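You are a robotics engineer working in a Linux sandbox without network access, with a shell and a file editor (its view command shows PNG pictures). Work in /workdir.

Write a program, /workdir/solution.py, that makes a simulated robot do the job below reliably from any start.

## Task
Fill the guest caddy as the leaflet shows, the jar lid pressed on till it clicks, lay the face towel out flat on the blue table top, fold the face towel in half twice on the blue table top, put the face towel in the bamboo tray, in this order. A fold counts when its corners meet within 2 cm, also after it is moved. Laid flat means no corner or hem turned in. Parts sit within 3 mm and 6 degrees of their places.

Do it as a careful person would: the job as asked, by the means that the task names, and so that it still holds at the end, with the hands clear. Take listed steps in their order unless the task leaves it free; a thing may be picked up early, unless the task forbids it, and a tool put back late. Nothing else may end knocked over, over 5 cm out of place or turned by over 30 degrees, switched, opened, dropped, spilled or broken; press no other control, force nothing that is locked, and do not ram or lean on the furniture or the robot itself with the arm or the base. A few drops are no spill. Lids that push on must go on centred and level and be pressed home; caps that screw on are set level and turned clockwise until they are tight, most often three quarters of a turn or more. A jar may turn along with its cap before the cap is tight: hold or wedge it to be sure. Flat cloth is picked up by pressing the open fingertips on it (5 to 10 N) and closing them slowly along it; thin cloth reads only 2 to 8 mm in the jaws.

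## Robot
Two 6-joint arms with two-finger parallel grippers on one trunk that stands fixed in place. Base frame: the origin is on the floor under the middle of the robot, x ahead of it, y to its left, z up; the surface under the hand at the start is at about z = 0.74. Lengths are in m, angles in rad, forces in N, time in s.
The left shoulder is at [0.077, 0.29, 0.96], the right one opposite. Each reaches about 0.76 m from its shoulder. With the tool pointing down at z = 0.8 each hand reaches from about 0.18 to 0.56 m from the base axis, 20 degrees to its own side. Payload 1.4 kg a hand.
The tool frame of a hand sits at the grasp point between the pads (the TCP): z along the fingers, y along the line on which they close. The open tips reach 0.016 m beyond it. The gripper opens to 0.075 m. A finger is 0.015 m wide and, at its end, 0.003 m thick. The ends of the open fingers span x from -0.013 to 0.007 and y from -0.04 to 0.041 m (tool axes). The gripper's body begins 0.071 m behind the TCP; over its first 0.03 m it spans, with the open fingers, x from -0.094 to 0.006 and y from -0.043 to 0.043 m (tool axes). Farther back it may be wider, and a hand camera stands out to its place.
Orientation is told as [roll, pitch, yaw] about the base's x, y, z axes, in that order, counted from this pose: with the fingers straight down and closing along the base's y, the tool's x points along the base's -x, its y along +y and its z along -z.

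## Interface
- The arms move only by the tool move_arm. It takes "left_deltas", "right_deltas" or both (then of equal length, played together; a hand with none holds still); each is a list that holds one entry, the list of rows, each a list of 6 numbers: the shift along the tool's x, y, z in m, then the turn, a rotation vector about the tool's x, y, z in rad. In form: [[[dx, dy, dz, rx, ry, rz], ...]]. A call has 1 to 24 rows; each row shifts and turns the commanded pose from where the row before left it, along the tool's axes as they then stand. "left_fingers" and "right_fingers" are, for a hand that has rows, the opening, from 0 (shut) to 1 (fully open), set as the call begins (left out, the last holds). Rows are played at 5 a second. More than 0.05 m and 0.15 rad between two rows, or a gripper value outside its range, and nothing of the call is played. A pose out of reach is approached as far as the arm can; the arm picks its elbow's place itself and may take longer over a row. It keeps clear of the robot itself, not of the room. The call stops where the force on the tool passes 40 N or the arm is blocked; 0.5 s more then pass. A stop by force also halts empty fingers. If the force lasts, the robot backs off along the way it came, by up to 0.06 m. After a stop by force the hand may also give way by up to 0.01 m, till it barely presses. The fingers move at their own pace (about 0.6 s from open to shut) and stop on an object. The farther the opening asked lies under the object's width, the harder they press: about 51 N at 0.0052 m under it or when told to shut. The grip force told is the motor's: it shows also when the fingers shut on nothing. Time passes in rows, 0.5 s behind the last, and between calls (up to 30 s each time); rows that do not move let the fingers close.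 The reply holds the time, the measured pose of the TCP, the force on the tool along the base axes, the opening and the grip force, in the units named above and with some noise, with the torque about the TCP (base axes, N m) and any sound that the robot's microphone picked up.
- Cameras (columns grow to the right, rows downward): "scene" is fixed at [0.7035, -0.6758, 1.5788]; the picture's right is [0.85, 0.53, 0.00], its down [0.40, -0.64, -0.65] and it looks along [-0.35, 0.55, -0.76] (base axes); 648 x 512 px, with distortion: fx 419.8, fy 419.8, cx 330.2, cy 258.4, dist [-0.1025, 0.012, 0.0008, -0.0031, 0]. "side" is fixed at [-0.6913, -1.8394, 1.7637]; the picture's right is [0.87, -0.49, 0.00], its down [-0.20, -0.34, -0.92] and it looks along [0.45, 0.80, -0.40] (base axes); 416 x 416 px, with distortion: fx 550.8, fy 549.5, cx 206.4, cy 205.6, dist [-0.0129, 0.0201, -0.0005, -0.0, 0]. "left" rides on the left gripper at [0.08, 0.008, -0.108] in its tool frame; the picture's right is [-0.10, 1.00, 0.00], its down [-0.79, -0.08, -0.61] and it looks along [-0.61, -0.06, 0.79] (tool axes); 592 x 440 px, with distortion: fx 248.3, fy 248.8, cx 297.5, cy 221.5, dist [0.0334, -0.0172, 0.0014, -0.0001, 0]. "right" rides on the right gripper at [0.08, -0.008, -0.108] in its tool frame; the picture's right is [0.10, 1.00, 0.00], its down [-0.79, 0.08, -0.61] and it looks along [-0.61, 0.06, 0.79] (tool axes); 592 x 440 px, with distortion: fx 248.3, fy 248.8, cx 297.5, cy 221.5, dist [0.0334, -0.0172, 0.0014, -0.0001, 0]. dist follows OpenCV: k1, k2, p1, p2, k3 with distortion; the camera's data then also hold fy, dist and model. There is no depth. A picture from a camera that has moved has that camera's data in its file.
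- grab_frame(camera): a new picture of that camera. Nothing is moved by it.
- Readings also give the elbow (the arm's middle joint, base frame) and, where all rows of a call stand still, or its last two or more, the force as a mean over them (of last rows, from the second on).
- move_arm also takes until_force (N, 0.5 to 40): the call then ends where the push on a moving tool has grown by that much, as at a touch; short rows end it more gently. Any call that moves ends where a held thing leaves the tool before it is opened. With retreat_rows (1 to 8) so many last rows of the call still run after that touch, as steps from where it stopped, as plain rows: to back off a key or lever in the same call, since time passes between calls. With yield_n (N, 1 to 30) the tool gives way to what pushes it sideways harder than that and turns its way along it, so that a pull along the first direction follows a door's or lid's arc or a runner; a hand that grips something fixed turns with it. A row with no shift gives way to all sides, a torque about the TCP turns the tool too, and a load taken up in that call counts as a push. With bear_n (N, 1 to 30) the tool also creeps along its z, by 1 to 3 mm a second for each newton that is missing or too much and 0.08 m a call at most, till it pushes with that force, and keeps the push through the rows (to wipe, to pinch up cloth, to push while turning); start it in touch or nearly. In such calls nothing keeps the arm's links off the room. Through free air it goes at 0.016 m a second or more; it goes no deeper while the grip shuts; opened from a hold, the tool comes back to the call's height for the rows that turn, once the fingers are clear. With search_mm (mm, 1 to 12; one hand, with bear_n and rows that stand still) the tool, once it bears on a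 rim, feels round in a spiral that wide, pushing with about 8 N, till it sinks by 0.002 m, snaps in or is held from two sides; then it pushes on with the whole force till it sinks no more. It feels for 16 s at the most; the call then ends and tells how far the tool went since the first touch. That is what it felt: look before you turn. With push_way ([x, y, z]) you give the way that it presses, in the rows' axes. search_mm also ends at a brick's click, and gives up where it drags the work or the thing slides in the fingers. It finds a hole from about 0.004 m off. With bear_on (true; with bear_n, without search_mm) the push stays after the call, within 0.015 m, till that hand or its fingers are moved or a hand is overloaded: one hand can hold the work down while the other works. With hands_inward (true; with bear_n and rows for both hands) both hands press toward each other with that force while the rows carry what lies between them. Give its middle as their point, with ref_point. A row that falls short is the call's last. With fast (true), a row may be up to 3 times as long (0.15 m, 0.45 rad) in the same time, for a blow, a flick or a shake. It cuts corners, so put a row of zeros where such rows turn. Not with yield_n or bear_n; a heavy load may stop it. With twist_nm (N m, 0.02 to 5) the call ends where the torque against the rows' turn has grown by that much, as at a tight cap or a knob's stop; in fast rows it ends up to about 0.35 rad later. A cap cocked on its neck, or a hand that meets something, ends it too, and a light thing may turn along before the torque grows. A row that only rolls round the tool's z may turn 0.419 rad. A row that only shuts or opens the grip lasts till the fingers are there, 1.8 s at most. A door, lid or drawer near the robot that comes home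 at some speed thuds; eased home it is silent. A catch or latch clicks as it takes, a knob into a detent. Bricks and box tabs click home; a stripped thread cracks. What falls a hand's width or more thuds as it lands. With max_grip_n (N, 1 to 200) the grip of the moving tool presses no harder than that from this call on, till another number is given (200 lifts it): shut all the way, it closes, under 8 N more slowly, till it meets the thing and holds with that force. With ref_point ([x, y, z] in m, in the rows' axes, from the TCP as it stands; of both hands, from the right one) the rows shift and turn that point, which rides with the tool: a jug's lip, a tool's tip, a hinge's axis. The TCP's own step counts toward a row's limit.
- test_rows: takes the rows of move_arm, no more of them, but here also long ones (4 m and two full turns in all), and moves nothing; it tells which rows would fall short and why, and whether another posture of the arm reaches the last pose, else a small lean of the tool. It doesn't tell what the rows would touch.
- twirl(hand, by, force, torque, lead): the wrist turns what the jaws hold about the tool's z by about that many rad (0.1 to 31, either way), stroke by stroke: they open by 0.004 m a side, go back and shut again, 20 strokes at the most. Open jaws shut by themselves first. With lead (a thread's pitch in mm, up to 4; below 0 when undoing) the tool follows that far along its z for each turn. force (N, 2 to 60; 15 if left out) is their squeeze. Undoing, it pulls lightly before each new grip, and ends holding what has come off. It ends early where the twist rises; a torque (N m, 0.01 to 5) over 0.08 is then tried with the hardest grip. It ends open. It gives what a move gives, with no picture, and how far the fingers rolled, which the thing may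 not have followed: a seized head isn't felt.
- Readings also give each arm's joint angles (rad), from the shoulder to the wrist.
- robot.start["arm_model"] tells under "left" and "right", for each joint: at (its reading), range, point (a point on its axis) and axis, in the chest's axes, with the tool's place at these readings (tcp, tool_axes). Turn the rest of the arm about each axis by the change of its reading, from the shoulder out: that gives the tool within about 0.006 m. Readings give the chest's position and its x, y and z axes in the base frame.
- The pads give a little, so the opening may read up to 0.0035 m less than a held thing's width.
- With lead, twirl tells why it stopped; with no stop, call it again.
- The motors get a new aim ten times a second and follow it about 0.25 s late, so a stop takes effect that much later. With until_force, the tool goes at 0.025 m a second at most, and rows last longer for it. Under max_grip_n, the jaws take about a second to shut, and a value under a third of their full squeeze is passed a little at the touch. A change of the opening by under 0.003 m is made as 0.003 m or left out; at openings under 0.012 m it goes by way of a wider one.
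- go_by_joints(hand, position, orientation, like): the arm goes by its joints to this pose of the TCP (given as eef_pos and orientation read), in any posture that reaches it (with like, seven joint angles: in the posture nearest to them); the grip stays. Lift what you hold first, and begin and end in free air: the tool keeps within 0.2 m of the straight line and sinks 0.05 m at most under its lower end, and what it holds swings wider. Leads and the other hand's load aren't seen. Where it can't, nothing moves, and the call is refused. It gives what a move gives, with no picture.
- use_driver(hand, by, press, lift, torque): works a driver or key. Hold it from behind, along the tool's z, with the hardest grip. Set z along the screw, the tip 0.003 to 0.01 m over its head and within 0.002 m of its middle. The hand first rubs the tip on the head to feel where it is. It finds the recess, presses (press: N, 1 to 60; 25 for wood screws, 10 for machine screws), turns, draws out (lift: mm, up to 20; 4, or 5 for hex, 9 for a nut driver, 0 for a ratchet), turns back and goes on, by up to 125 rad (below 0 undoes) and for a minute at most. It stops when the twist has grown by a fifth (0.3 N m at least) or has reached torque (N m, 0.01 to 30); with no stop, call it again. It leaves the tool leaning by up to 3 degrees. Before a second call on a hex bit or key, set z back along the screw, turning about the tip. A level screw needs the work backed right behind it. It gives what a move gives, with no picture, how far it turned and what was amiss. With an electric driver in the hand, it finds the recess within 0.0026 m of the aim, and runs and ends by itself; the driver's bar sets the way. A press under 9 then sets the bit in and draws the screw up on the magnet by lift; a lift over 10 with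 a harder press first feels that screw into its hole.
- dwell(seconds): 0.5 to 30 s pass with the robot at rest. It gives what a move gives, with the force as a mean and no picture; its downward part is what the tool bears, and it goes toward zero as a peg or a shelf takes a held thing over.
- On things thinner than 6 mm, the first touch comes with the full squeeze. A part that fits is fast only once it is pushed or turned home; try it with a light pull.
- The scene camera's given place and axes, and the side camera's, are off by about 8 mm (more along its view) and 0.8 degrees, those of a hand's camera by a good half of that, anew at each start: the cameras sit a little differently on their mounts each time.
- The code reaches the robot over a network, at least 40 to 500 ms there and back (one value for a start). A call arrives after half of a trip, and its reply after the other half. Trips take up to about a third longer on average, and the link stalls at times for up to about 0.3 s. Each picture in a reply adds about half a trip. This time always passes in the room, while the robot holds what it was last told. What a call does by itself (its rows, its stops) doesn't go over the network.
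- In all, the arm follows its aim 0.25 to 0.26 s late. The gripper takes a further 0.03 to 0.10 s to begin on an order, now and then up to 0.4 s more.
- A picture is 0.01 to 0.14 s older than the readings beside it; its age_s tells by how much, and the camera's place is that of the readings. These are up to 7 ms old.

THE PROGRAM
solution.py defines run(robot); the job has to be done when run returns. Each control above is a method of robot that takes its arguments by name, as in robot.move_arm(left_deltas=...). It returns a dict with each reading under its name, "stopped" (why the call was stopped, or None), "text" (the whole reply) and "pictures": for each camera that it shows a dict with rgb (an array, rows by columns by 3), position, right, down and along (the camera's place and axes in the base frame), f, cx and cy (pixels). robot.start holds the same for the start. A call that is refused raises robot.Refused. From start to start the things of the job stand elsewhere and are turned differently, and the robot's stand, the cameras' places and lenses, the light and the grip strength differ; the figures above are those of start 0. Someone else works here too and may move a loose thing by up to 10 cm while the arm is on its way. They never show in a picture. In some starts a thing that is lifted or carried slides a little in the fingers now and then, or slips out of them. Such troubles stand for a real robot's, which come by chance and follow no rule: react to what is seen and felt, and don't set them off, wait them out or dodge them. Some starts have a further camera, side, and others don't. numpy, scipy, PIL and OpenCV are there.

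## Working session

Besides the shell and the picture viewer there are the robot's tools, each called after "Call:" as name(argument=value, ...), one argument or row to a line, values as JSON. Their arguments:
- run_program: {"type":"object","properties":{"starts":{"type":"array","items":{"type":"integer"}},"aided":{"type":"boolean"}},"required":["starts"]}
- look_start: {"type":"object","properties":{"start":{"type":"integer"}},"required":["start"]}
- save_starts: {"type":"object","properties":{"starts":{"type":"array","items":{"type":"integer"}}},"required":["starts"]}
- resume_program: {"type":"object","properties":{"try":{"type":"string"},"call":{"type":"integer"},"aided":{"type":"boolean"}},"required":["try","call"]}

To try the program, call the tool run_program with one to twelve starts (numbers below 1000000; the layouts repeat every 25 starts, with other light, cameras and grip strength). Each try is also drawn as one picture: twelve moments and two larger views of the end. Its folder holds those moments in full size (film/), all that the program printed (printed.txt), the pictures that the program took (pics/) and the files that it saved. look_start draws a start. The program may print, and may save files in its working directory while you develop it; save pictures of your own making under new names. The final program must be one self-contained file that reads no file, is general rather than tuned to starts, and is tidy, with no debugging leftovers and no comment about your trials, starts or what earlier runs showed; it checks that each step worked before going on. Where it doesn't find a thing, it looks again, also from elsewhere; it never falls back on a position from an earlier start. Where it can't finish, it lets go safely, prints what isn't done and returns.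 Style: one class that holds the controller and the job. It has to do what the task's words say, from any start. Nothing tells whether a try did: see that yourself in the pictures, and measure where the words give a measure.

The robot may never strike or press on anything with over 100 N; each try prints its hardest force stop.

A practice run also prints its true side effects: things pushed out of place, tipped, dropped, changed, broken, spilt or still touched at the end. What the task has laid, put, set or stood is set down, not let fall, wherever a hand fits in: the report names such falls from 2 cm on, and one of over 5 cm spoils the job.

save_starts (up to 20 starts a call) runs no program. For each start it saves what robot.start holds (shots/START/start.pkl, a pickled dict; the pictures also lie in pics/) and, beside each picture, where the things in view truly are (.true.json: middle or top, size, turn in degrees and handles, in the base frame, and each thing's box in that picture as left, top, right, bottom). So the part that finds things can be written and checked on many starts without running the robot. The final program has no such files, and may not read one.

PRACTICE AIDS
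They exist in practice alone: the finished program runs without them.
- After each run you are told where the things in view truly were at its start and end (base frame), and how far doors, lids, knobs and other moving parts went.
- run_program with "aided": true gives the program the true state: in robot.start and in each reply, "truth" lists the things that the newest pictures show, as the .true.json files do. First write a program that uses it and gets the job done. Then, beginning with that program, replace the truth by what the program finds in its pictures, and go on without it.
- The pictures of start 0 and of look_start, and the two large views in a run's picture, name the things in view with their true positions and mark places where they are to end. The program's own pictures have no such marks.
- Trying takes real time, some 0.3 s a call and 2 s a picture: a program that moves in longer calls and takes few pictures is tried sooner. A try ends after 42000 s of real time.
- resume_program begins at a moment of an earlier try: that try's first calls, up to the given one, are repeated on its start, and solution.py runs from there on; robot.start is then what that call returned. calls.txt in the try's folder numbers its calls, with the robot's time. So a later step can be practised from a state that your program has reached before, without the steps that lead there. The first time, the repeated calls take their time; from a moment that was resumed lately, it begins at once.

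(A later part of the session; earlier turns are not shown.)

Call:
resume_program(
  try="024_start1",
  call=157,
  aided=true,
)

```text
start 1: the program ran to its end; ended at 318 s after 53 calls; force stops 0; side effects: none; picture: runs/030_start1/film.png
truly, at the start (base frame, m): tooth mug middle [0.414, 0.314, 0.782], turned -97.0 degrees; balm jar middle [0.301, 0.327, 0.767], turned -106.0 degrees; soap dish middle [0.385, 0.088, 0.753], turned -152.0 degrees; lotion bottle middle [0.445, 0.168, 0.784], turned -90.0 degrees; guest soap middle [0.39, 0.394, 0.751], turned -112.0 degrees; jar lid middle [0.341, 0.194, 0.747], turned -49.0 degrees; face towel middle [0.511, -0.2, 0.762], its own corners [[0.58, -0.107, 0.743], [0.553, -0.245, 0.743], [0.546, -0.296, 0.744], [0.394, -0.121, 0.749]], 31% lying open; blue table top top [0.63, -0.12, 0.74], turned -90.0 degrees; bamboo tray top [0.455, -0.47, 0.745], turned -90.0 degrees; guest caddy middle [0.53, 0.19, 0.751], turned -90.0 degrees; bamboo tray middle [0.455, -0.47, 0.751], turned -90.0 degrees
truly, at the end (base frame, m): tooth mug middle [0.414, 0.314, 0.782], turned -97.0 degrees; balm jar middle [0.301, 0.327, 0.767], turned -106.0 degrees; soap dish middle [0.385, 0.088, 0.753], turned -152.0 degrees; lotion bottle middle [0.445, 0.168, 0.784], turned -90.0 degrees; guest soap middle [0.39, 0.394, 0.751], turned -112.0 degrees; jar lid middle [0.341, 0.194, 0.747], turned -49.0 degrees; face towel middle [0.42, -0.142, 0.747], its own corners [[0.497, 0.002, 0.749], [0.484, -0.291, 0.743], [0.472, -0.294, 0.743], [0.495, -0.003, 0.743]], 52% lying open; blue table top top [0.63, -0.12, 0.74], turned -90.0 degrees; bamboo tray top [0.455, -0.47, 0.745], turned -90.0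 degrees; guest caddy middle [0.53, 0.19, 0.751], turned -90.0 degrees; bamboo tray middle [0.455, -0.47, 0.751], turned -90.0 degrees; leaflet middle [0.778, 0.103, 0.873], turned -85.0 degrees
```

```bash
cd /workdir; cut -c1-220 runs/030_start1/log.txt
```

```text
[158 0] half [[491, 2, 749], [488, -294, 743], [477, -298, 743], [485, 0, 744]] open 0.51 near [6, 12, 12, 6] wide 300 [74.9, 19.5] []
[158 0] ---- right {'stages': [(0.042, 0.4), (0.024, 0.4), (0, 0.5)]}
[163 269] settle err [-0.5, 0.5, -1.1] 
[164 271] go press 3.0 err [-0.1, -0.4, 1.6] F [2.1 0.3 7.1] 
[164 271] down low tip [-12, 2] jaws 41 F [2.0, 0.0, 7.0]
[166 273] stage low tip [-8, 2] jaws 42 F [2.0, -6.0, 8.0]
[168 275] stage low tip [5, 2] jaws 24 F [0.0, -2.0, 6.0]
[170 277] stage low tip [19, 8] jaws 4 F [-5.0, 3.0, 8.0]
[172 277] pinched [[491, 2, 749], [477, -293, 746], [468, -295, 749], [485, 0, 744]] open 0.5 near [6, 9, 9, 6] wide 298 [74.9, 4.3] [[416, -275, 750]]
[174 280] up [[491, 2, 749], [471, -280, 794], [464, -281, 799], [486, 0, 744]] open 0.47 near [5, 7, 7, 5] wide 284 [74.9, 4.3] []
[177 283] grip [(0.03, 0.0)]
[179 286] free [[492, -2, 749], [482, -298, 743], [471, -300, 743], [487, -4, 744]] open 0.51 near [5, 11, 11, 5] wide 299 [74.9, 30.0] []
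[179 286] ---- left {'stages': [(0.036, 0.25), (0.022, 0.35), (0, 0.5)], 'push': 0.0}
[188 298] settle err [2.8, -1.1, 4.0] 
[189 300] go press 3.0 err [0.4, -1.1, 1.5] F [-0.5  0.5  5.3] 
[189 300] down low tip [-11, 1] jaws 36 F [-0.0, 0.0, 5.0]
[191 302] stage low tip [-8, 2] jaws 36 F [-5.0, 8.0, 5.0]
[193 304] stage low tip [9, 2] jaws 22 F [5.0, -1.0, 7.0]
[198 307] stage low tip [19, 11] jaws 4 F [4.0, -2.0, 7.0]
[202 307] pinched [[487, -3, 748], [485, -293, 743], [473, -296, 743], [483, -3, 743]] open 0.51 near [4, 12, 12, 4] wide 293 [3.5, 74.9] [[441, -20, 752]]
[204 310] up [[486, -22, 794], [485, -293, 743], [473, -296, 743], [482, -17, 792]] open 0.47 near [6, 12, 12, 6] wide 279 [3.5, 74.9] []
[208 315] grip [(0.0296, 0.0)]
[210 317] free [[497, 2, 749], [484, -291, 743], [472, -294, 743], [495, -3, 743]] open 0.52 near [5, 12, 12, 5] wide 297 [29.6, 74.9] []
```

```bash
cd /workdir; python - <<'EOF'
import sys; sys.path.insert(0,'dev')
from lib import *
C=run_log('030_start1')['calls']
print([(i+1,k['camera']) for i,(n,k,r) in enumerate(C) if n=='grab_frame' and k['camera']!='scene'])
EOF
python dev/pics.py 030_start1 4 1.3 170,90,430,290 165 167 169 171 175 190 192 205
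```

```text
[(161, 'right'), (165, 'right'), (167, 'right'), (169, 'right'), (171, 'right'), (175, 'right'), (183, 'left'), (184, 'left'), (190, 'left'), (192, 'left'), (194, 'left'), (195, 'left'), (196, 'left'), (197, 'left'), (199, 'left'), (200, 'left'), (201, 'left'), (205, 'left'), (206, 'left')]
```

View /workdir/view/a.png

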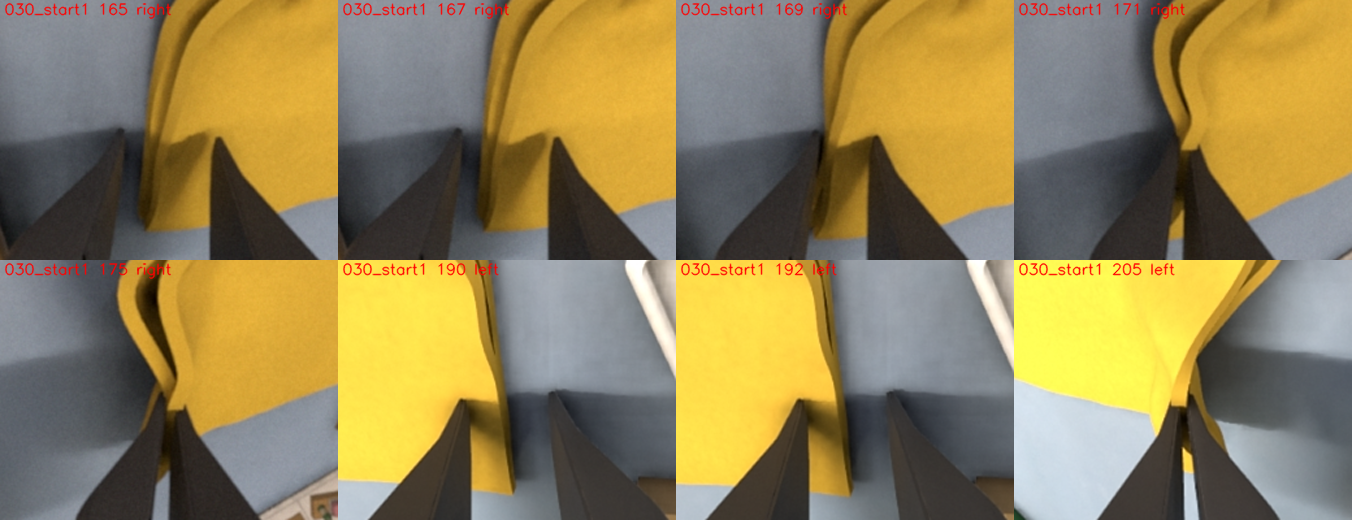

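```bash
cd /workdir; cat dev/t_two.py | head -30; cat dev/t_plan.py | head -30; cat src/60_find.py src/65_parts.py
```

```text
from lib import *
D=run_log('015_start1'); J=GuestCaddyJob(Fake(D['start']))
def ta(yaw,pitch,roll): return yawed(yaw) @ rot([roll, 0.0, 0.0]) @ rot([0.0, -pitch, 0.0]) @ DOWN
def best(C,al,d,z=.745,roll=0.0,pitches=(-.3,0,.15,.3,.45,.6,.7)):
    u=yawed(al)[:,1]; opts={}
    for h in HANDS:
        tip=at(C,z)+SIDE[h]*d*u; opts[h]=[]
        for face in (1,-1):
            yaw=heading(-SIDE[h]*u*face)
            for p in pitches:
                pose=tip_at(tip,z,ta(yaw,p,roll*SIDE[h]*face))
                if J.reaches(h,pose,opening=.045) and hand_points(*pose,.045)[:len(HAND_BODY),2].min()>.75: opts[h].append(('in' if face>0 else 'out',p,reach(J.arms[h],*pose)[0]))
    r=[(min(arms_gap(J.arms,dict(left=a[2],right=b[2]),.045),.03)-.01*(abs(a[1])+abs(b[1])),a,b) for a in opts['left'] for b in opts['right']]
    if not r: return 'unreach'+''.join(h[0] for h in HANDS if not opts[h])
    g,a,b=max(r,key=lambda x:x[0]); return '%d %s%.2f/%s%.2f'%(1000*arms_gap(J.arms,dict(left=a[2],right=b[2]),.045),a[0],a[1],b[0],b[1])
if __name__=='__main__':
  for C in [(.43,-.145),(.36,-.03),(.40,-.08),(.47,-.2)]:
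    for d in (.125,.056):
        print(C,d)
        print('   ',' | '.join('%d: %s'%(a,best(C,np.radians(a),d)) for a in (-90,-70,-50,-30,0,30,50,70,90)))
from lib import *
def true_job(s):
    J=GuestCaddyJob(Fake(load(s%25))); T=layout(s)
    if 'guest caddy' not in T:
        t=T['bamboo tray']['centre']; T['guest caddy']=dict(centre=[t[0]+.075,t[1]+.66],foot_top_z=[.74],yaw=-90)
    c=T['guest caddy']['centre']; T.setdefault('leaflet',dict(centre=[c[0]+.19,c[1]-.06,.87],yaw=-90))
    for k,t in T.items():
        if NAMES.get(k) in SHAPES: p,a=true_pose(t); J.things[NAMES[k]]=Record(p=p,axes=a)
    t=T['leaflet']; a=yawed(np.radians(t['yaw']+90)); m=np.array(t['centre'])-a[:,0]*.0965
    J.leaflet=leaflet_solid(np.array([m-.21*a[:,1],m+.21*a[:,1]])[:,:2],np.ones((9,9),np.float32))
    J.table_front=J.things['caddy'].p[0]+.1-.375
    return J,T
if __name__=='__main__':
  for s in [1,2,5,7,8,9,11,12,14,18,19,20,21,22,24]:
    J,T=true_job(s)
    
    t0=time.time(); out=[]
    for n in SEATS:
        if n not in J.things: out.append(n+' ?'); J.things[n]=J.seat(n); continue
        P=J.plan_hold(n,J.seat(n)); p=J.things[n].p
        out.append('%s NONE(%.2f,%.2f)'%(n,*p[:2]) if P is None else '%s %.2f %+.1f %+.1f %2.0f %2.0f'%(n[:2],P.pitch,P.yaw,P.put_yaw,P.take*1000,P.put*1000)); J.things[n]=J.seat(n)
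    print(s,J.things['caddy'].p[:2],' | '.join(out),'%.0fs'%(time.time()-t0))

    # ------------------------------------------------------------------------ finding things

    def survey(self, hands, shift=0.0):
        """Pictures from the hands' lookouts, or from beside them."""
        views = []
        for lookouts in zip(*(LOOKOUTS[hand] for hand in hands)):
            self.travel({hand: self.lifted(hand, (at([x + 0.4 * shift, y - SIDE[hand] * shift], 0.99),
                                                  tool_axes(yaw + 4 * shift, pitch)), 0.0)
                         for hand, (x, y, yaw, pitch) in zip(hands, lookouts)}, OPENING)
            views += [self.look(hand) for hand in hands]
        for view in views:
            self.place_camera(view)
        return views

    def see_room(self, views):
        """Finds the table's front edge and the leaflet."""
        table, _ = plan_map(views, [colour_mask(view, ["table"]) for view in views], TABLE)
        white, _ = plan_map(views, [colour_mask(view, ["white"]) for view in views], TABLE)
        beyond, _ = plan_map(views, [view.light < -0.45 for view in views], TABLE)
        ahead = PLAN[..., 0] - self.things["caddy"].p[0]
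        front = straight_edge(beyond * (ahead < -0.1), table)
        leaflet = straight_edge(table * (ahead > 0.0), white)
        if front is not None:
            self.table_front = front[:, 0].max()
        if leaflet is not None:
            self.leaflet = leaflet_solid(leaflet, table)

    def see_part(self, views, name, near=None):
        """Finds a part that stands on the table, anywhere or near a place; tells if it did."""
        def allowed(x, y):
            point = np.array([[x, y, TABLE + 0.01]])
            return (0.14 < x < self.things["caddy"].p[0] + 0.2 and -0.3 < y < 0.68
                    and gaps(point, self.solids(*SHAPES)).min() > 0.0
                    and (near is None or norm(point[0, :2] - near[:2]) < 0.16))

        hidden, found = [self.covered(view, name) for view in views], []
        for view, mask in zip(views, hidden):
            thing = locate(view, name, blob_seeds(view, name, mask, allowed), mask)
            if thing and thing.score > 0.4 and all(norm(thing.p - f.p) > 0.01 for f in found):
                found.append(thing)
        for thing in found:
            seed = [*thing.p[:2], heading(thing.axes[:, 0])]
            again = [locate(view, name, [seed], mask) for view, mask in zip(views, hidden)]
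            scores = [a.score if norm(a.p - thing.p) < 0.02 else 0.0 for a in again if a]
            thing.score = np.mean(sorted(scores)[-2:])
        best = max(found, key=lambda thing: thing.score, default=None)
        if best is None or best.score < 0.55:
            return False
        self.things[name] = best
        return True

    def fit_part(self, view, name):
        """Sharpens a standing part's place by its outline in a near view."""
        thing = self.things[name]
        turn = 0.1 if SHAPES[name].period else 1e-4
        spread = np.diag([0.004, 0.004, turn, 0.004, 0.004, 0.0007]) ** 2
        fit = fit_thing(view, name, thing.p, thing.axes, spread, self.covered(view, name))
        if fit.share > 0.4:
            self.things[name] = Record(p=at(fit.p, thing.p[2]), axes=yawed(heading(fit.axes[:, 0])))
        return fit

    def find(self, names, hands=("left",)):
        """Looks for things from ever new places till all are found."""
        for shift in (0.0, 0.05, -0.05):
            views = self.survey(hands, shift)
            if "caddy" in self.things:
                if self.leaflet is None:
                    self.see_room(views)
                for name in names:
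                    if name in SEATS and name not in self.things:
                        self.see_part(views, name)
            if all(name in self.things for name in names):
                return views
        raise Trouble("cannot find the " + ", ".join(n for n in names if n not in self.things))

    # ------------------------------------------------------------------------ the caddy's parts

    def seat(self, name):
        """The pose in which a part belongs."""
        caddy, (along, height) = self.things["caddy"], SEATS[name]
        return Record(p=caddy.p + caddy.axes @ [0.0, along, height], axes=caddy.axes)

    def hold_pose(self, name, thing, yaw, pitch):
        axes = tool_axes(yaw, pitch)
        return thing.p + HOLDS[name].height * UP - axes @ PAD, axes

    def best_hold(self, name, thing, pitch, slack, but):
        """The yaw at which the left hand best gets round a part, and how good that is."""
        facing = self.bearing("left", thing.p)
        yaws = facing + np.arange(-2.0, 2.01, 0.2)
        if SHAPES[name].period:
            yaws = heading(thing.axes[:, 0]) + np.array([0.0, np.pi])
        best, solids = (-1.0, 0.0), self.solids(name, *but)
        for yaw in sorted(wrap(yaws - facing) + facing, key=lambda y: abs(y - facing / 2)):
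            bias = 0.002 * abs(yaw - facing / 2)
            if best[0] > 0.014 - bias:
                break
            room = self.room("left", self.hold_pose(name, thing, yaw, pitch),
                             HOLDS[name].width + slack, HOLDS[name].rise, solids)
            best = max(best, (min(room, 0.014) - bias, yaw))
        return best

    def plan_hold(self, name, goal):
        """The hand's pitch, its yaw at the part, and its yaw at the goal; None if none will do."""
        plans = []
        for pitch in PITCHES:
            take, yaw = self.best_hold(name, self.things[name], pitch, 0.024, ())
            put, put_yaw = self.best_hold(name, goal, pitch, 0.01, HOLDS[name].bed)
            if min(take, put) > -0.5:
                plans.append((min(take, put) + 0.2 * (take + put) - 0.008 * abs(pitch),
                              Record(pitch=pitch, yaw=yaw, put_yaw=put_yaw, take=take, put=put)))
        return max(plans, key=lambda plan: plan[0])[1] if plans else None

    def pick(self, name, goal):
        """Takes a part off the table in a hold that also suits its goal."""
        hand, hold = "left", HOLDS[name]
        opening = min(OPENING, hold.width + 0.024)
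        for _ in range(5):
            if name not in self.things:
                self.find([name])
            plan, before = self.plan_hold(name, goal), self.things[name]
            if plan is None:
                raise Trouble(f"no way to take the {name}")
            pose = self.hold_pose(name, before, plan.yaw, plan.pitch)
            self.travel({hand: raised(pose, hold.rise)}, opening)
            view = self.look(hand)
            if not self.see_part([view], name, before.p):
                del self.things[name]
                continue
            self.fit_part(view, name)
            thing = self.things[name]
            turn = wrap(heading(thing.axes[:, 0]) - heading(before.axes[:, 0]), np.pi)
            turn *= bool(SHAPES[name].period)
            if norm(thing.p - before.p) < 0.012 and abs(turn) < 0.25:
                break
        else:
            raise Trouble(f"the {name} does not stay put")
        pose = self.hold_pose(name, thing, plan.yaw + turn, plan.pitch)
        self.go(hand, raised(pose, hold.rise - 0.005), raised(pose, 0.002), step=0.015)
        self.settle(hand, pose, 0.002, 2)
        self.fit_part(self.look(hand), name)
        p, axes = self.pose(hand)
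        thing = self.things[name]
        self.grip({hand: 0.0}, max_grip_n=hold.force)
        if abs(self.reading[hand + "_opening"] - hold.width + 0.001) > 0.005:
            self.grip({hand: opening}, rows=2)
            self.go(hand, raised(pose, hold.rise), step=0.02)
            raise Trouble(f"missed the {name}")
        across = yawed(heading(axes[:, 1]) - np.pi / 2)
        middle = (thing.p + hold.height * UP - p) @ axes * [1, 0, 1]
        self.held[name] = Record(hand=hand, p=middle - hold.height * axes[2], axes=axes.T @ across,
                                 spread=np.diag([0.01, 0.04, 0.02, 0.002, 0.0007, 0.0015]) ** 2)
        stop = self.go(hand, raised(pose, hold.rise), step=0.015)
        if stop:
            raise Trouble(stop)
        return plan

    def see_held(self, view, name):
        """Fits the part in the fingers."""
        grip = self.held[name]
        turn = np.kron(np.eye(2), view.tool)
        fit = fit_thing(view, name, view.tcp + view.tool @ grip.p, view.tool @ grip.axes,
                        turn @ grip.spread @ turn.T, self.covered(view, name))
        if fit.share > 0.4:
            grip.p, grip.axes = (fit.p - view.tcp) @ view.tool, view.tool.T @ fit.axes
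        return fit

    def carry_pose(self, name, goal, yaw):
        """The pose of the hand, facing about this way, that has the held part at the goal."""
        grip = self.held[name]
        axes = goal.axes @ grip.axes.T
        turn = wrap(yaw - heading(axes[:, 1]) + np.pi / 2)
        if SHAPES[name].period:
            turn = np.pi * round(turn / np.pi)
        axes = yawed(turn) @ axes
        return goal.p - axes @ grip.p, axes

    def insert(self, name, yaw):
        """Sets the held part into its seat."""
        hand, hold = "left", HOLDS[name]
        over = hold.depth + 0.008
        self.travel({hand: raised(self.carry_pose(name, self.seat(name), yaw), over + 0.008)})
        for _ in range(2):
            self.see_held(self.look(hand), name)
            pose = self.carry_pose(name, self.seat(name), yaw)
            self.go(hand, raised(pose, over), step=0.01)
            self.settle(hand, raised(pose, over))
        self.go(hand, pose, step=0.005, press=4.0, rest=1)
        self.look(hand)
        if self.pose(hand)[0][2] - pose[0][2] > hold.depth / 2:
            self.play({hand: [self.aims[hand]] * 2}, bear_n=8.0, search_mm=5.0,
                      push_way=(-self.pose(hand)[1][2]).tolist())
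            self.look(hand)
        if name == "lid":
            for force in (12.0, 22.0, 32.0):
                self.go(hand, self.pose(hand), press=force, rest=1)
        self.go(hand, self.pose(hand))
        self.grip({hand: hold.width + 0.01}, rows=2)
        del self.held[name]
        self.things[name] = self.seat(name)
        self.go(hand, raised(self.pose(hand), hold.rise), step=0.015)
        self.look(hand)

    def fill_caddy(self):
        for name in SEATS:
            self.insert(name, self.pick(name, self.seat(name)).put_yaw)
```

```bash
cd /workdir; cat > dev/t_flip.py <<'EOF'
from t_plan import *
def ta(yaw,pitch,roll): return yawed(yaw) @ rot([roll, 0.0, 0.0]) @ rot([0.0, -pitch, 0.0]) @ DOWN
def full_job(s):
    J,T=true_job(s)
    for n in SEATS: J.things[n]=J.seat(n)
    if 'tray' not in J.things: J.things['tray']=Record(p=J.things['caddy'].p+[-.075,-.66,0],axes=np.eye(3))
    return J
def ok(J,xy,z,yaw,pitch,roll,o=.04,hand='right',but=()):
    pose=tip_at(xy,z,ta(yaw,pitch,roll))
    if hand_points(*pose,o)[:len(HAND_BODY),2].min()<.748: return 'T'
    if not J.reaches(hand,pose,raised(pose,.04),opening=o): return 'r'
    if gaps(hand_points(*pose,o),J.solids(*but)).min()<.005: return 's'
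    return '.'
if __name__=='__main__':
  for s in [1,2,3,5,7,12,14,18,19,21,22]:
    J=full_job(s); sq=J.towel_place(); a=heading(sq[3]-sq[0]); ax=yawed(a)[:2,:2]
    print(s,'front %.3f'%J.table_front,'near',sq[0],sq[1],'yaw %.1f'%a)
    for turn in (0,.3):
      R=yawed(a+turn)[:2,:2]; mid=(sq[0]+sq[1])/2+ax[:,0]*(.075+.147*np.sin(turn)); out=[]
      for off in (.02,):
        L,Rr=mid+R@[off,.147],mid+R@[off,-.147]
        for p in (0,.15,.3,.45,.6):
            out.append('%.2f %s%s%s%s'%(p,ok(J,L,.745,a+turn,p,-.25),ok(J,L,.745,a+turn,p,-.45),ok(J,mid+R@[off,0],.84,a+turn,p,.2),ok(J,Rr,.755,a+turn,p,.8)))
      t=J.things['tray'].p
      print('   turn',turn,' | '.join(out),' tray',[ok(J,t[:2]+[.02,-.065],.765,0,p,.6,.02,but=['tray']) for p in (0,.2,.4)])
EOF
python dev/t_flip.py
```

```text
1 front 0.255 near [0.29 0.  ] [ 0.29 -0.29] yaw 0.0
   turn 0 0.00 rr.s | 0.15 .r.s | 0.30 ...s | 0.45 ...s | 0.60 ...s  tray ['r', 'r', '.']
   turn 0.3 0.00 .r.r | 0.15 ...s | 0.30 ...s | 0.45 ...s | 0.60 ...s  tray ['r', 'r', '.']
2 front 0.255 near [0.29 0.1 ] [ 0.29 -0.2 ] yaw 0.0
   turn 0 0.00 rr.s | 0.15 rr.s | 0.30 rr.s | 0.45 rr.s | 0.60 .r.s  tray ['r', '.', '.']
   turn 0.3 0.00 rr.s | 0.15 rr.s | 0.30 rr.s | 0.45 .r.s | 0.60 ...s  tray ['r', '.', '.']
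3 front 0.155 near [0.28 0.11] [ 0.22 -0.18] yaw -0.2
   turn 0 0.00 rr.s | 0.15 rr.s | 0.30 rr.r | 0.45 rr.r | 0.60 .r.r  tray ['.', '.', '.']
   turn 0.3 0.00 rr.s | 0.15 rr.s | 0.30 rr.s | 0.45 .r.s | 0.60 ...s  tray ['.', '.', '.']
5 front 0.305 near [0.34 0.1 ] [ 0.34 -0.2 ] yaw 0.0
   turn 0 0.00 rr.s | 0.15 rr.s | 0.30 rr.s | 0.45 rr.s | 0.60 rr.s  tray ['r', 'r', '.']
   turn 0.3 0.00 rrrr | 0.15 rr.s | 0.30 rr.s | 0.45 .r.s | 0.60 ...s  tray ['r', 'r', '.']
7 front 0.205 near [ 0.24 -0.05] [ 0.24 -0.35] yaw 0.0
   turn 0 0.00 ...s | 0.15 ...s | 0.30 ...s | 0.45 ...s | 0.60 ...s  tray ['r', 'r', 'r']
   turn 0.3 0.00 ...r | 0.15 ...s | 0.30 ...s | 0.45 .r.s | 0.60 rr.s  tray ['r', 'r', 'r']
12 front 0.205 near [0.24 0.15] [ 0.24 -0.15] yaw 0.0
   turn 0 0.00 rr.s | 0.15 rr.s | 0.30 rr.s | 0.45 rr.s | 0.60 rr.s  tray ['.', '.', '.']
   turn 0.3 0.00 rr.s | 0.15 rr.s | 0.30 rr.s | 0.45 .r.s | 0.60 rr.s  tray ['.', '.', '.']
14 front 0.255 near [ 0.29 -0.05] [ 0.29 -0.34] yaw 0.0
   turn 0 0.00 .r.s | 0.15 ...s | 0.30 ...s | 0.45 ...s | 0.60 ...s  tray ['r', 'r', 'r']
   turn 0.3 0.00 ...r | 0.15 ...r | 0.30 ...s | 0.45 ...s | 0.60 ...s  tray ['r', 'r', 'r']
18 front 0.155 near [0.22 0.  ] [ 0.22 -0.29] yaw 0.0
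   turn 0 0.00 .r.s | 0.15 ...s | 0.30 ...s | 0.45 rr.r | 0.60 rr.r  tray ['r', '.', '.']
   turn 0.3 0.00 ...s | 0.15 ...s | 0.30 rr.s | 0.45 rr.s | 0.60 rr.s  tray ['r', '.', '.']
19 front 0.305 near [ 0.34 -0.05] [ 0.34 -0.34] yaw 0.0
   turn 0 0.00 rr.s | 0.15 .r.s | 0.30 ...s | 0.45 ...s | 0.60 ...s  tray ['r', 'r', 'r']
   turn 0.3 0.00 .r.r | 0.15 ...r | 0.30 ...r | 0.45 ...s | 0.60 ...s  tray ['r', 'r', 'r']
21 front 0.255 near [0.29 0.15] [ 0.29 -0.15] yaw 0.0
   turn 0 0.00 rr.s | 0.15 rr.s | 0.30 rr.s | 0.45 rr.s | 0.60 rr.s  tray ['r', '.', '.']
   turn 0.3 0.00 rrrs | 0.15 rr.s | 0.30 rr.s | 0.45 rr.s | 0.60 .r.s  tray ['r', '.', '.']
22 front 0.305 near [0.34 0.  ] [ 0.34 -0.29] yaw 0.0
   turn 0 0.00 rr.s | 0.15 rr.s | 0.30 .r.s | 0.45 ...s | 0.60 ...s  tray ['r', 'r', 'r']
   turn 0.3 0.00 rrrr | 0.15 .r.r | 0.30 ...s | 0.45 ...s | 0.60 ...s  tray ['r', 'r', 'r']
```

```bash
cd /workdir; cat >> dev/xr.py <<'EOF'
def flip3(J, across=0.06, height=0.095, roll=0.55, low=0.016, short=0.012, pitch=0.45, rel_open=0.024, **k):
    hand = 'right'
    t = tw(J)[:, :2]; L, R = t[t[:, 1].argsort()[2:]], t[t[:, 1].argsort()[:2]]
    way = unit(R.mean(0) - L.mean(0))
    inw = turned_left(way); inw = inw * np.sign(inw @ (np.array(J.robot.thing('face towel')['centre'][:2]) - t.mean(0)))
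    edge = L[np.argmin(L @ way)] + across * inw
    J.park('left')
    yaw, sg = scoop(J, hand, edge, way, pitch=pitch, **k); t = snap(J, 'pinched')[:, :2]
    L, R = t[t[:, 1].argsort()[2:]], t[t[:, 1].argsort()[:2]]
    goal = R.mean(0) + ((J.tip(hand)[:2] - L.mean(0)) @ inw) * inw - short * way
    line = arc(J.tip(hand), at(goal, TABLE + low), height); r0 = sg * k['stages'][-1][1]
    rolls = r0 + (roll - r0) * np.linspace(0, 1, 25)
    poses = [tip_at(p, p[2], tool_axes(yaw, pitch, r)) for p, r in zip(line, rolls)]
    for a, b, tag in ((1, 7, 'up'), (7, 14, 'top'), (14, 21, 'over'), (21, 25, 'laid')):
        J.go(hand, *poses[a:b], step=0.02); snap(J, tag)
    J.look(hand)
    J.grip({hand: rel_open}, rows=2); snap(J, 'landing'); p, ax = poses[-1]
    J.go(hand, (p + at(0.022 * way, 0.006), ax), (p + at(0.035 * way, 0.05), ax), step=0.01); snap(J, 'free'); J.look(hand)
    return way, inw, yaw
def transfer(J, way, inw, across=0.05, pitch=0.0, roll=0.6, **k):
    hand = 'right'; t = tw(J)[:, :2]
    edge = t.mean(0) + ((t - t.mean(0)) @ way).max() * way + across * inw
    yaw, sg = scoop(J, hand, edge, -way, pitch=pitch, **k); snap(J, 'pinched')
    p, ax = J.pose(hand); tip = J.tip(hand)
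    tray = J.things['tray'].p; end = at(tray[:2] + [-0.068, 0.075 - across], TABLE + 0.025); fw = np.array([1.0, 0, 0])
    def P(tip, y, r): return tip_at(tip, tip[2], tool_axes(y, pitch, r))
    J.go(hand, P(tip + at(-0.02 * way, 0.06), yaw, 0.4), P(tip + at(-0.07 * way, 0.14), yaw, 0.3), P(tip + at(-0.1 * way, 0.19), yaw, 0.2), step=0.015); snap(J, 'hang'); J.look(hand)
    end = at(tray[:2] + [-0.068, -(0.075 - across) * np.sign(inw @ turned_left(way)) * -1], TABLE + 0.025); y2 = -np.pi / 2
    J.go(hand, P(at(end + 0.15 * fw, TABLE + 0.19), y2, 0.3), step=0.02, rest=2); snap(J, 'over')
    J.go(hand, *[P(at(end + f * fw, TABLE + z), y2, r) for f, z, r in ((.15, .16, .3), (.115, .115, .4), (.05, .06, .55), (.02, .035, roll), (0, .027, roll))], step=0.012); snap(J, 'laid'); J.look(hand)
    J.grip({hand: 0.03}, rows=2); p, ax = J.pose(hand)
    J.go(hand, (p - 0.02 * fw + 0.015 * UP, ax), (p - 0.035 * fw + 0.06 * UP, ax), step=0.01); snap(J, 'free'); J.look(hand)
EOF
cat > dev/x11.py <<'EOF'
def main(robot):
    J = resumed(robot); rel(J, 'half')
    way, inw, yaw = flip3(J, **ARGS[0])
    J.park('right'); J.look('right'); snap(J, 'end')
    if len(ARGS) > 1: transfer(J, way, inw, **ARGS[1]); J.park('right'); snap(J, 'end')
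run = tapped(main)
EOF
python dev/rs.py 024_start1 157 x11.py "ARGS=[dict(stages=[(.024,.35),(0,.4)],looks=False),dict(stages=[(.042,.55),(.03,.55),(0,.6)])]"; sed -i 's/XXXX//' solution.py; python - <<'EOF'
import re
s=open('/workdir/solution.py').read().replace("dict(stages=[(.024,.35),(0,.4)]","dict(stages=[(.036,.3),(.024,.35),(0,.4)]"); open('/workdir/solution.py','w').write(s)
EOF
```

```text
(no output)
```

Call:
resume_program(
  try="024_start1",
  call=157,
  aided=true,
)

```text
start 1: the program ran to its end; ended at 336 s after 58 calls; force stops 0; side effects: none; picture: runs/031_start1/film.png
truly, at the start (base frame, m): tooth mug middle [0.414, 0.314, 0.782], turned -97.0 degrees; balm jar middle [0.301, 0.327, 0.767], turned -106.0 degrees; soap dish middle [0.385, 0.088, 0.753], turned -152.0 degrees; lotion bottle middle [0.445, 0.168, 0.784], turned -90.0 degrees; guest soap middle [0.39, 0.394, 0.751], turned -112.0 degrees; jar lid middle [0.341, 0.194, 0.747], turned -49.0 degrees; face towel middle [0.511, -0.2, 0.762], its own corners [[0.58, -0.107, 0.743], [0.553, -0.245, 0.743], [0.546, -0.296, 0.744], [0.394, -0.121, 0.749]], 31% lying open; blue table top top [0.63, -0.12, 0.74], turned -90.0 degrees; bamboo tray top [0.455, -0.47, 0.745], turned -90.0 degrees; guest caddy middle [0.53, 0.19, 0.751], turned -90.0 degrees; bamboo tray middle [0.455, -0.47, 0.751], turned -90.0 degrees
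truly, at the end (base frame, m): tooth mug middle [0.414, 0.314, 0.782], turned -97.0 degrees; balm jar middle [0.301, 0.327, 0.767], turned -106.0 degrees; soap dish middle [0.385, 0.088, 0.753], turned -152.0 degrees; lotion bottle middle [0.445, 0.168, 0.784], turned -90.0 degrees; guest soap middle [0.39, 0.394, 0.751], turned -112.0 degrees; jar lid middle [0.341, 0.194, 0.747], turned -49.0 degrees; face towel middle [0.465, -0.487, 0.762], its own corners [[0.388, -0.546, 0.764], [0.377, -0.544, 0.749], [0.374, -0.536, 0.754], [0.592, -0.532, 0.754]], 29% lying open; blue table top top [0.63, -0.12, 0.74], turned -90.0 degrees; bamboo tray top [0.455, -0.47, 0.745], turned -90.0 degrees; bamboo tray middle [0.455, -0.47, 0.751], turned -90.0 degrees; guest caddy middle [0.53, 0.19, 0.751], turned -90.0 degrees
```

```bash
cd /workdir; cut -c1-200 runs/031_start1/log.txt | grep -v -E "settle|go press"; dev/snaps.sh 031_1 '' 5 270
```

```text
[158 0] half [[491, 2, 749], [488, -294, 743], [477, -298, 743], [485, 0, 744]] open 0.51 near [6, 12, 12, 6] wide 300 [74.9, 19.5] []
[166 273] down low tip [-12, 4] jaws 36 F [3.0, 2.0, 7.0]
[167 274] stage low tip [-8, 3] jaws 36 F [-3.0, 1.0, 8.0]
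[168 276] stage low tip [-1, 3] jaws 24 F [-3.0, -2.0, 6.0]
[169 277] stage low tip [12, 8] jaws 4 F [0.0, -1.0, 8.0]
[170 277] pinched [[487, 3, 748], [490, -287, 743], [479, -293, 744], [484, 1, 743]] open 0.5 near [4, 13, 13, 4] wide 296 [74.9, 3.5] [[433, -11, 749]]
[172 279] up [[486, -62, 809], [490, -288, 743], [479, -293, 744], [485, -60, 803]] open 0.42 near [2, 12, 12, 2] wide 233 [74.9, 3.1] []
[174 282] top [[487, -160, 829], [490, -288, 743], [479, -293, 744], [501, -78, 750]] open 0.39 near [83, 12, 12, 83] wide 216 [74.9, 2.7] []
[176 284] over [[484, -246, 781], [490, -288, 743], [479, -293, 744], [505, -93, 743]] open 0.36 near [42, 12, 12, 154] wide 202 [74.9, 2.7] []
[178 286] laid [[484, -272, 768], [492, -291, 743], [481, -297, 744], [498, -109, 743]] open 0.33 near [21, 13, 13, 164] wide 189 [74.9, 2.7] [[432, -275, 757]]
[180 288] grip [(0.0234, 0.0)]
[181 288] landing [[491, -281, 757], [492, -295, 743], [480, -300, 744], [498, -112, 743]] open 0.32 near [14, 13, 13, 169] wide 189 [74.9, 23.4] [[434, -275, 758]]
[183 291] free [[489, -293, 757], [489, -307, 743], [478, -312, 744], [501, -124, 743]] open 0.33 near [14, 12, 12, 169] wide 189 [74.9, 23.8] []
[187 294] end [[489, -293, 757], [489, -307, 743], [478, -312, 744], [501, -124, 743]] open 0.33 near [14, 12, 12, 169] wide 189 [74.9, 74.9] []
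[193 302] down low tip [-12, 3] jaws 43 F [1.0, -1.0, 6.0]
[195 303] stage low tip [-8, 3] jaws 43 F [-0.0, -6.0, 7.0]
[197 305] stage low tip [0, 3] jaws 30 F [-4.0, -2.0, 7.0]
[199 307] stage low tip [17, 10] jaws 6 F [-3.0, 2.0, 6.0]
[201 307] pinched [[484, -288, 772], [483, -302, 753], [472, -303, 757], [501, -125, 743]] open 0.31 near [14, 11, 11, 164] wide 180 [74.9, 5.9] [[433, -291, 752]]
[203 312] hang [[489, -172, 947], [486, -193, 954], [474, -193, 952], [493, -146, 757]] open 0.14 near [21, 12, 12, 26] wide 51 [74.9, 5.5] []
[206 317] over [[553, -542, 923], [530, -542, 933], [530, -529, 931], [632, -511, 750]] open 0.18 near [23, 13, 13, 85] wide 107 [74.9, 5.5] []
[208 322] laid [[399, -547, 769], [379, -545, 772], [379, -533, 771], [592, -530, 762]] open 0.27 near [20, 12, 12, 194] wide 214 [74.9, 5.5] [[385, -499, 770]]
[210 329] grip [(0.0304, 0.0)]
[212 331] free [[388, -546, 764], [377, -544, 749], [374, -536, 754], [592, -532, 754]] open 0.29 near [11, 9, 9, 204] wide 218 [74.9, 30.4] []
[215 335] end [[388, -546, 764], [377, -544, 749], [374, -536, 754], [592, -532, 754]] open 0.29 near [11, 9, 9, 204] wide 218 [74.9, 74.9] []
```

```bash
cd /workdir; python - <<'EOF'
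import sys; sys.path.insert(0,'dev')
s=open('dev/xr.py').read()
a=s.index('def scoop('); b=s.index('def lab(')
s=s[:a]+'''def scoop(J, hand, edge, way, stages, press=5.0, pitch=0.0, grip=50.0, looks=False):
    """stages: opening, roll, place of the low tip (from the edge), its height"""
    yaw = wrap(heading(turned_left(way)) - J.bearing(hand, edge), np.pi) + J.bearing(hand, edge)
    sg = np.sign(way @ yawed(yaw)[:2, 1])
    def P(o, r, far, z=0.0): return low_pose(edge + far * way, TABLE + z, yaw, pitch, sg * r, max(o, 0.004))
    first = stages[0][:3]
    J.travel({hand: P(*first, 0.05)}, first[0])
    J.look(hand)
    J.go(hand, P(*first, 0.015), step=0.02); J.settle(hand, P(*first, 0.015))
    J.go(hand, P(*first), step=0.008, press=press, rest=1)
    def tell(tag):
        p, ax = J.pose(hand); w = J.reading[hand + '_opening']; t = p + ax @ (TIP + [0, -sg * w / 2, 0])
        log(tag, 'low tip', im([(t[:2] - edge) @ way, t[2] - TABLE]), 'jaws', mm(w), 'F', J.force(hand).round(0).tolist())
        if looks: J.look(hand)
    tell('down')
    for st in stages[1:]:
        q = reach(J.true_arm(hand), *P(*st))[0]
        aim = q + J.give(hand, q, -press * UP)
        J.play({hand: [J.aims[hand] + s * (aim - J.aims[hand]) for s in (0.2, 0.4, 0.6, 0.8, 1.0)]}, {hand: st[0]}, max_grip_n=grip)
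        tell('stage')
    return yaw, sg
'''+s[b:]
s=s.replace("J.go(hand, (p + at(0.02 * way, 0.06), ax), step=0.01); snap(J, 'up'); J.look(hand)",
 "J.go(hand, (p + at(0.02 * way, 0.06), ax), step=0.01); J.look(hand); J.go(hand, (p + at(0.06 * way, 0.08), rot(-0.5 * at(turned_left(way), 0) * -1) @ ax), (p + at(0.02 * way, 0.06), ax), step=0.01); snap(J, 'up')")
open('dev/xr.py','w').write(s)
EOF
python dev/rs.py 024_start1 157 x10.py "ARGS=[('right','R',dict(stages=[(.044,.25,-.008),(0,.25,.02,.008)])),('right','R',dict(stages=[(.054,.2,-.008),(0,.2,.03,.008)])),('left','L',dict(stages=[(.044,.25,-.008),(0,.25,.02,.008)],grip=20)),('left','L',dict(stages=[(.044,.25,-.008),(.026,.4,0),(0,.6,.008,.004)]))]"
```

```text
(no output)
```

Call:
resume_program(
  try="024_start1",
  call=157,
  aided=true,
)

```text
start 1: the program ran to its end; ended at 327 s after 55 calls; force stops 0; side effects: gs towel is still touched; picture: runs/032_start1/film.png
truly, at the start (base frame, m): tooth mug middle [0.414, 0.314, 0.782], turned -97.0 degrees; balm jar middle [0.301, 0.327, 0.767], turned -106.0 degrees; soap dish middle [0.385, 0.088, 0.753], turned -152.0 degrees; lotion bottle middle [0.445, 0.168, 0.784], turned -90.0 degrees; guest soap middle [0.39, 0.394, 0.751], turned -112.0 degrees; jar lid middle [0.341, 0.194, 0.747], turned -49.0 degrees; face towel middle [0.511, -0.2, 0.762], its own corners [[0.58, -0.107, 0.743], [0.553, -0.245, 0.743], [0.546, -0.296, 0.744], [0.394, -0.121, 0.749]], 31% lying open; blue table top top [0.63, -0.12, 0.74], turned -90.0 degrees; bamboo tray top [0.455, -0.47, 0.745], turned -90.0 degrees; guest caddy middle [0.53, 0.19, 0.751], turned -90.0 degrees; bamboo tray middle [0.455, -0.47, 0.751], turned -90.0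 degrees
truly, at the end (base frame, m): tooth mug middle [0.414, 0.314, 0.782], turned -97.0 degrees; balm jar middle [0.301, 0.327, 0.767], turned -106.0 degrees; soap dish middle [0.385, 0.088, 0.753], turned -152.0 degrees; lotion bottle middle [0.445, 0.168, 0.784], turned -90.0 degrees; guest soap middle [0.39, 0.394, 0.751], turned -112.0 degrees; jar lid middle [0.341, 0.194, 0.747], turned -49.0 degrees; face towel middle [0.42, -0.167, 0.754], its own corners [[0.491, -0.047, 0.81], [0.485, -0.314, 0.749], [0.479, -0.313, 0.745], [0.485, -0.045, 0.8]], 48% lying open; blue table top top [0.63, -0.12, 0.74], turned -90.0 degrees; bamboo tray top [0.455, -0.47, 0.745], turned -90.0 degrees; guest caddy middle [0.53, 0.19, 0.751], turned -90.0 degrees; bamboo tray middle [0.455, -0.47, 0.751], turned -90.0 degrees; leaflet middle [0.778, 0.103, 0.873], turned -85.0 degrees
ve({hand: poses}, fingers=fingers, **options)
           ~~~~~~~~~^^^^^^^^^^^^^^^^^^^^^^^^^^^^^^^^^^^^^^^^^^^
  File "solution.py", line 1093, in move
    routes, aims = self.routes(paths, step), {}
                   ~~~~~~~~~~~^^^^^^^^^^^^^
  File "solution.py", line 1086, in routes
    return {hand: self.route(hand, poses, counts) for hand, poses in paths.items()}
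                  ~~~~~~~~~~^^^^^^^^^^^^^^^^^^^^^
  File "solution.py", line 1069, in route
    raise Trouble(f"the {hand} hand cannot reach {np.round(p, 3)}")
<run_path>.Trouble: the left hand cannot reach [ 0.438 -0.096  0.841]
```

```bash
cd /workdir; cut -c1-200 runs/032_start1/log.txt | grep -v -E "settle|go press|grip "; cat > dev/hp.py <<'EOF'
# hp.py RUN_start cols scale: hand pictures taken with the fingers nearly shut
from lib import *
C=run_log(sys.argv[1].replace('_','_start'))['calls']; ims=[];labs=[]; last=None; rd=None; lim=float(sys.argv[4]) if len(sys.argv)>4 else .015
for i,(n,k,r) in enumerate(C):
    if 'left_opening' in r: rd=r; last=None
    if n=='grab_frame' and k['camera'] in HANDS and rd and rd[k['camera']+'_opening']<lim and last!=k['camera']:
        last=k['camera']; ims.append(bgr(r['pictures'][last])); labs.append(f'{i+1} {last}')
montage(ims,int(sys.argv[2]),'view/a.png',float(sys.argv[3]),[220,100,380,290],labs)
EOF
python dev/hp.py 032_1 4 1.8
```

```text
[158 0] half [[491, 2, 749], [488, -294, 743], [477, -298, 743], [485, 0, 744]] open 0.51 near [6, 12, 12, 6] wide 300 [74.9, 19.5] []
[158 0] ---- right {'stages': [(0.044, 0.25, -0.008), (0, 0.25, 0.02, 0.008)]}
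[166 272] down low tip [-7, 1] jaws 43.3 F [-2.0, -1.0, 7.0]
[167 274] stage low tip [16, 7] jaws 4.3 F [-3.0, -1.0, 7.0]
[168 274] pinched [[492, -4, 749], [478, -297, 747], [468, -299, 751], [487, -6, 744]] open 0.49 near [5, 10, 10, 5] wide 296 [74.9, 4.3] [[417, -279, 747]]
[172 280] up [[492, -4, 749], [480, -278, 812], [470, -273, 809], [487, -6, 744]] open 0.46 near [5, 11, 11, 5] wide 274 [74.9, 4.3] []
[176 286] free [[492, -10, 749], [485, -306, 743], [472, -308, 744], [487, -12, 744]] open 0.52 near [5, 13, 13, 5] wide 299 [74.9, 30.0] []
[176 286] ---- right {'stages': [(0.054, 0.2, -0.008), (0, 0.2, 0.03, 0.008)]}
[183 293] down low tip [-7, 2] jaws 53.8 F [-2.0, 0.0, 8.0]
[184 294] stage low tip [26, 5] jaws 6.2 F [-0.0, -2.0, 6.0]
[185 294] pinched [[493, -16, 749], [469, -292, 771], [462, -293, 765], [488, -18, 744]] open 0.47 near [5, 7, 7, 5] wide 279 [74.9, 6.2] [[413, -277, 746]]
[189 300] up [[493, -16, 749], [471, -270, 825], [465, -273, 820], [487, -18, 744]] open 0.44 near [6, 7, 7, 6] wide 259 [74.9, 5.1] []
[193 306] free [[495, -27, 749], [482, -321, 748], [475, -320, 744], [490, -28, 744]] open 0.51 near [5, 7, 7, 5] wide 294 [74.9, 30.0] []
[193 306] ---- left {'stages': [(0.044, 0.25, -0.008), (0, 0.25, 0.02, 0.008)], 'grip': 20}
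[205 321] down low tip [-7, 1] jaws 44.1 F [-2.0, 1.0, 8.0]
[206 323] stage low tip [4, 2] jaws 23.8 F [-7.0, 6.0, 5.0]
[207 323] pinched [[494, -20, 749], [485, -314, 750], [479, -313, 745], [488, -21, 744]] open 0.52 near [6, 6, 6, 6] wide 294 [23.8, 74.5] [[440, -40, 745]]
[212 325] TROUBLE in go the left hand cannot reach [ 0.438 -0.096  0.841]
[212 325] Traceback (most recent call last):
  File "solution.py", line 1776, in run
    main(tap)
    ~~~~^^^^^
  File "solution.py", line 2039, in main
    J.park(OTHER[hand]); lab(J, hand, end, **k)
                         ~~~^^^^^^^^^^^^^^^^^^^
  File "solution.py", line 1994, in lab
    J.go(hand, (p + at(0.02 * way, 0.06), ax), step=0.01); J.look(hand); J.go(hand, (p + at(0.06 * way, 0.08), rot(-0.5 * at(turned_left(way), 0) * -1) @ ax), (p + at(0.02 * way, 0.06), ax), step=0.01
                                                                         ~~~~^^^^^^^^^^^^^^^^^^^^^^^^^^^^^^^^^^^^^^^^^^^^^^^^^^^^^^^^^^^^^^^^^^^^^^^^^^^^^^^^^^^^^^^^^^^^^^^^^^^^^^^^^^^^^^^^^^^^^^^^^^^
  File "solution.py", line 1800, in g
    try: r = f(self, *a, **k)
             ~^^^^^^^^^^^^^^^
  File "solution.py", line 1128, in go
    return self.move({hand: poses}, fingers=fingers, **options)
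           ~~~~~~~~~^^^^^^^^^^^^^^^^^^^^^^^^^^^^^^^^^^^^^^^^^^^
  File "solution.py", line 1093, in move
    routes, aims = self.routes(paths, step), {}
                   ~~~~~~~~~~~^^^^^^^^^^^^^
  File "solution.py", line 1086, in routes
    return {hand: self.route(hand, poses, counts) for hand, poses in paths.items()}
                  ~~~~~~~~~~^^^^^^^^^^^^^^^^^^^^^
  File "solution.py", line 1069, in route
    raise Trouble(f"the {hand} hand cannot reach {np.round(p, 3)}")
<run_path>.Trouble: the left hand cannot reach [ 0.438 -0.096  0.841]
```

View /workdir/view/a.png

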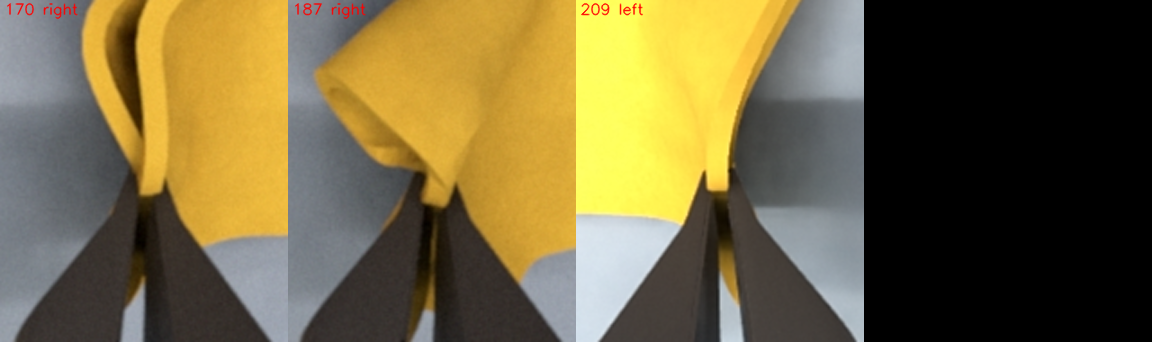

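```bash
cd /workdir; python - <<'EOF'
s=open('dev/xr.py').read()
s=s.replace("J.go(hand, (p + at(0.06 * way, 0.08), rot(-0.5 * at(turned_left(way), 0) * -1) @ ax), (p + at(0.02 * way, 0.06), ax), step=0.01); snap(J, 'up')",
 "J.grip({hand: 0.0}, rows=12); t = snap(J); t = t[np.argsort(-t[:, 2])[:2]]; log('HELD', mm(J.reading[hand + '_opening']), 'corners along fingers', im((J.tip(hand) - t) @ ax[:, 2]), 'up', im(t[:, 2] - J.tip(hand)[2]))")
open('dev/xr.py','w').write(s)
EOF
python dev/rs.py 024_start1 157 x10.py "ARGS=[('left','L',dict(stages=[(.044,.25,-.008),(0,.25,.02,.008)],across=.045)),('left','L',dict(stages=[(.05,.22,-.008),(0,.22,.026,.008)],across=.045)),('left','L',dict(stages=[(.046,.25,-.008),(.016,.15,.015,.007),(.016,.6,.012,0),(0,.6,.018,.005)],across=.045)),('right','L',dict(stages=[(.05,.22,-.008),(0,.22,.026,.008)],across=.045,pitch=.45)),('right','L',dict(stages=[(.05,.22,-.008),(0,.22,.026,.008)],across=.045,pitch=.45,press=9))]"
```

```text
(no output)
```

Call:
resume_program(
  try="024_start1",
  call=157,
  aided=true,
)

```text
start 1: the program ran to its end; ended at 397 s after 112 calls; force stops 0; side effects: none; picture: runs/033_start1/film.png
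truly, at the start (base frame, m): tooth mug middle [0.414, 0.314, 0.782], turned -97.0 degrees; balm jar middle [0.301, 0.327, 0.767], turned -106.0 degrees; soap dish middle [0.385, 0.088, 0.753], turned -152.0 degrees; lotion bottle middle [0.445, 0.168, 0.784], turned -90.0 degrees; guest soap middle [0.39, 0.394, 0.751], turned -112.0 degrees; jar lid middle [0.341, 0.194, 0.747], turned -49.0 degrees; face towel middle [0.511, -0.2, 0.762], its own corners [[0.58, -0.107, 0.743], [0.553, -0.245, 0.743], [0.546, -0.296, 0.744], [0.394, -0.121, 0.749]], 31% lying open; blue table top top [0.63, -0.12, 0.74], turned -90.0 degrees; bamboo tray top [0.455, -0.47, 0.745], turned -90.0 degrees; guest caddy middle [0.53, 0.19, 0.751], turned -90.0 degrees; bamboo tray middle [0.455, -0.47, 0.751], turned -90.0 degrees
truly, at the end (base frame, m): tooth mug middle [0.414, 0.314, 0.782], turned -97.0 degrees; balm jar middle [0.301, 0.327, 0.767], turned -106.0 degrees; soap dish middle [0.382, 0.088, 0.753], turned -156.0 degrees; lotion bottle middle [0.445, 0.168, 0.784], turned -90.0 degrees; guest soap middle [0.39, 0.394, 0.751], turned -112.0 degrees; jar lid middle [0.341, 0.194, 0.747], turned -49.0 degrees; face towel middle [0.426, -0.067, 0.749], its own corners [[0.471, 0.083, 0.781], [0.507, -0.197, 0.743], [0.493, -0.219, 0.749], [0.478, 0.064, 0.77]], 48% lying open; blue table top top [0.63, -0.12, 0.74], turned -90.0 degrees; bamboo tray top [0.455, -0.47, 0.745], turned -90.0 degrees; guest caddy middle [0.53, 0.19, 0.751], turned -90.0 degrees; leaflet middle [0.778, 0.103, 0.873], turned -85.0 degrees
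```

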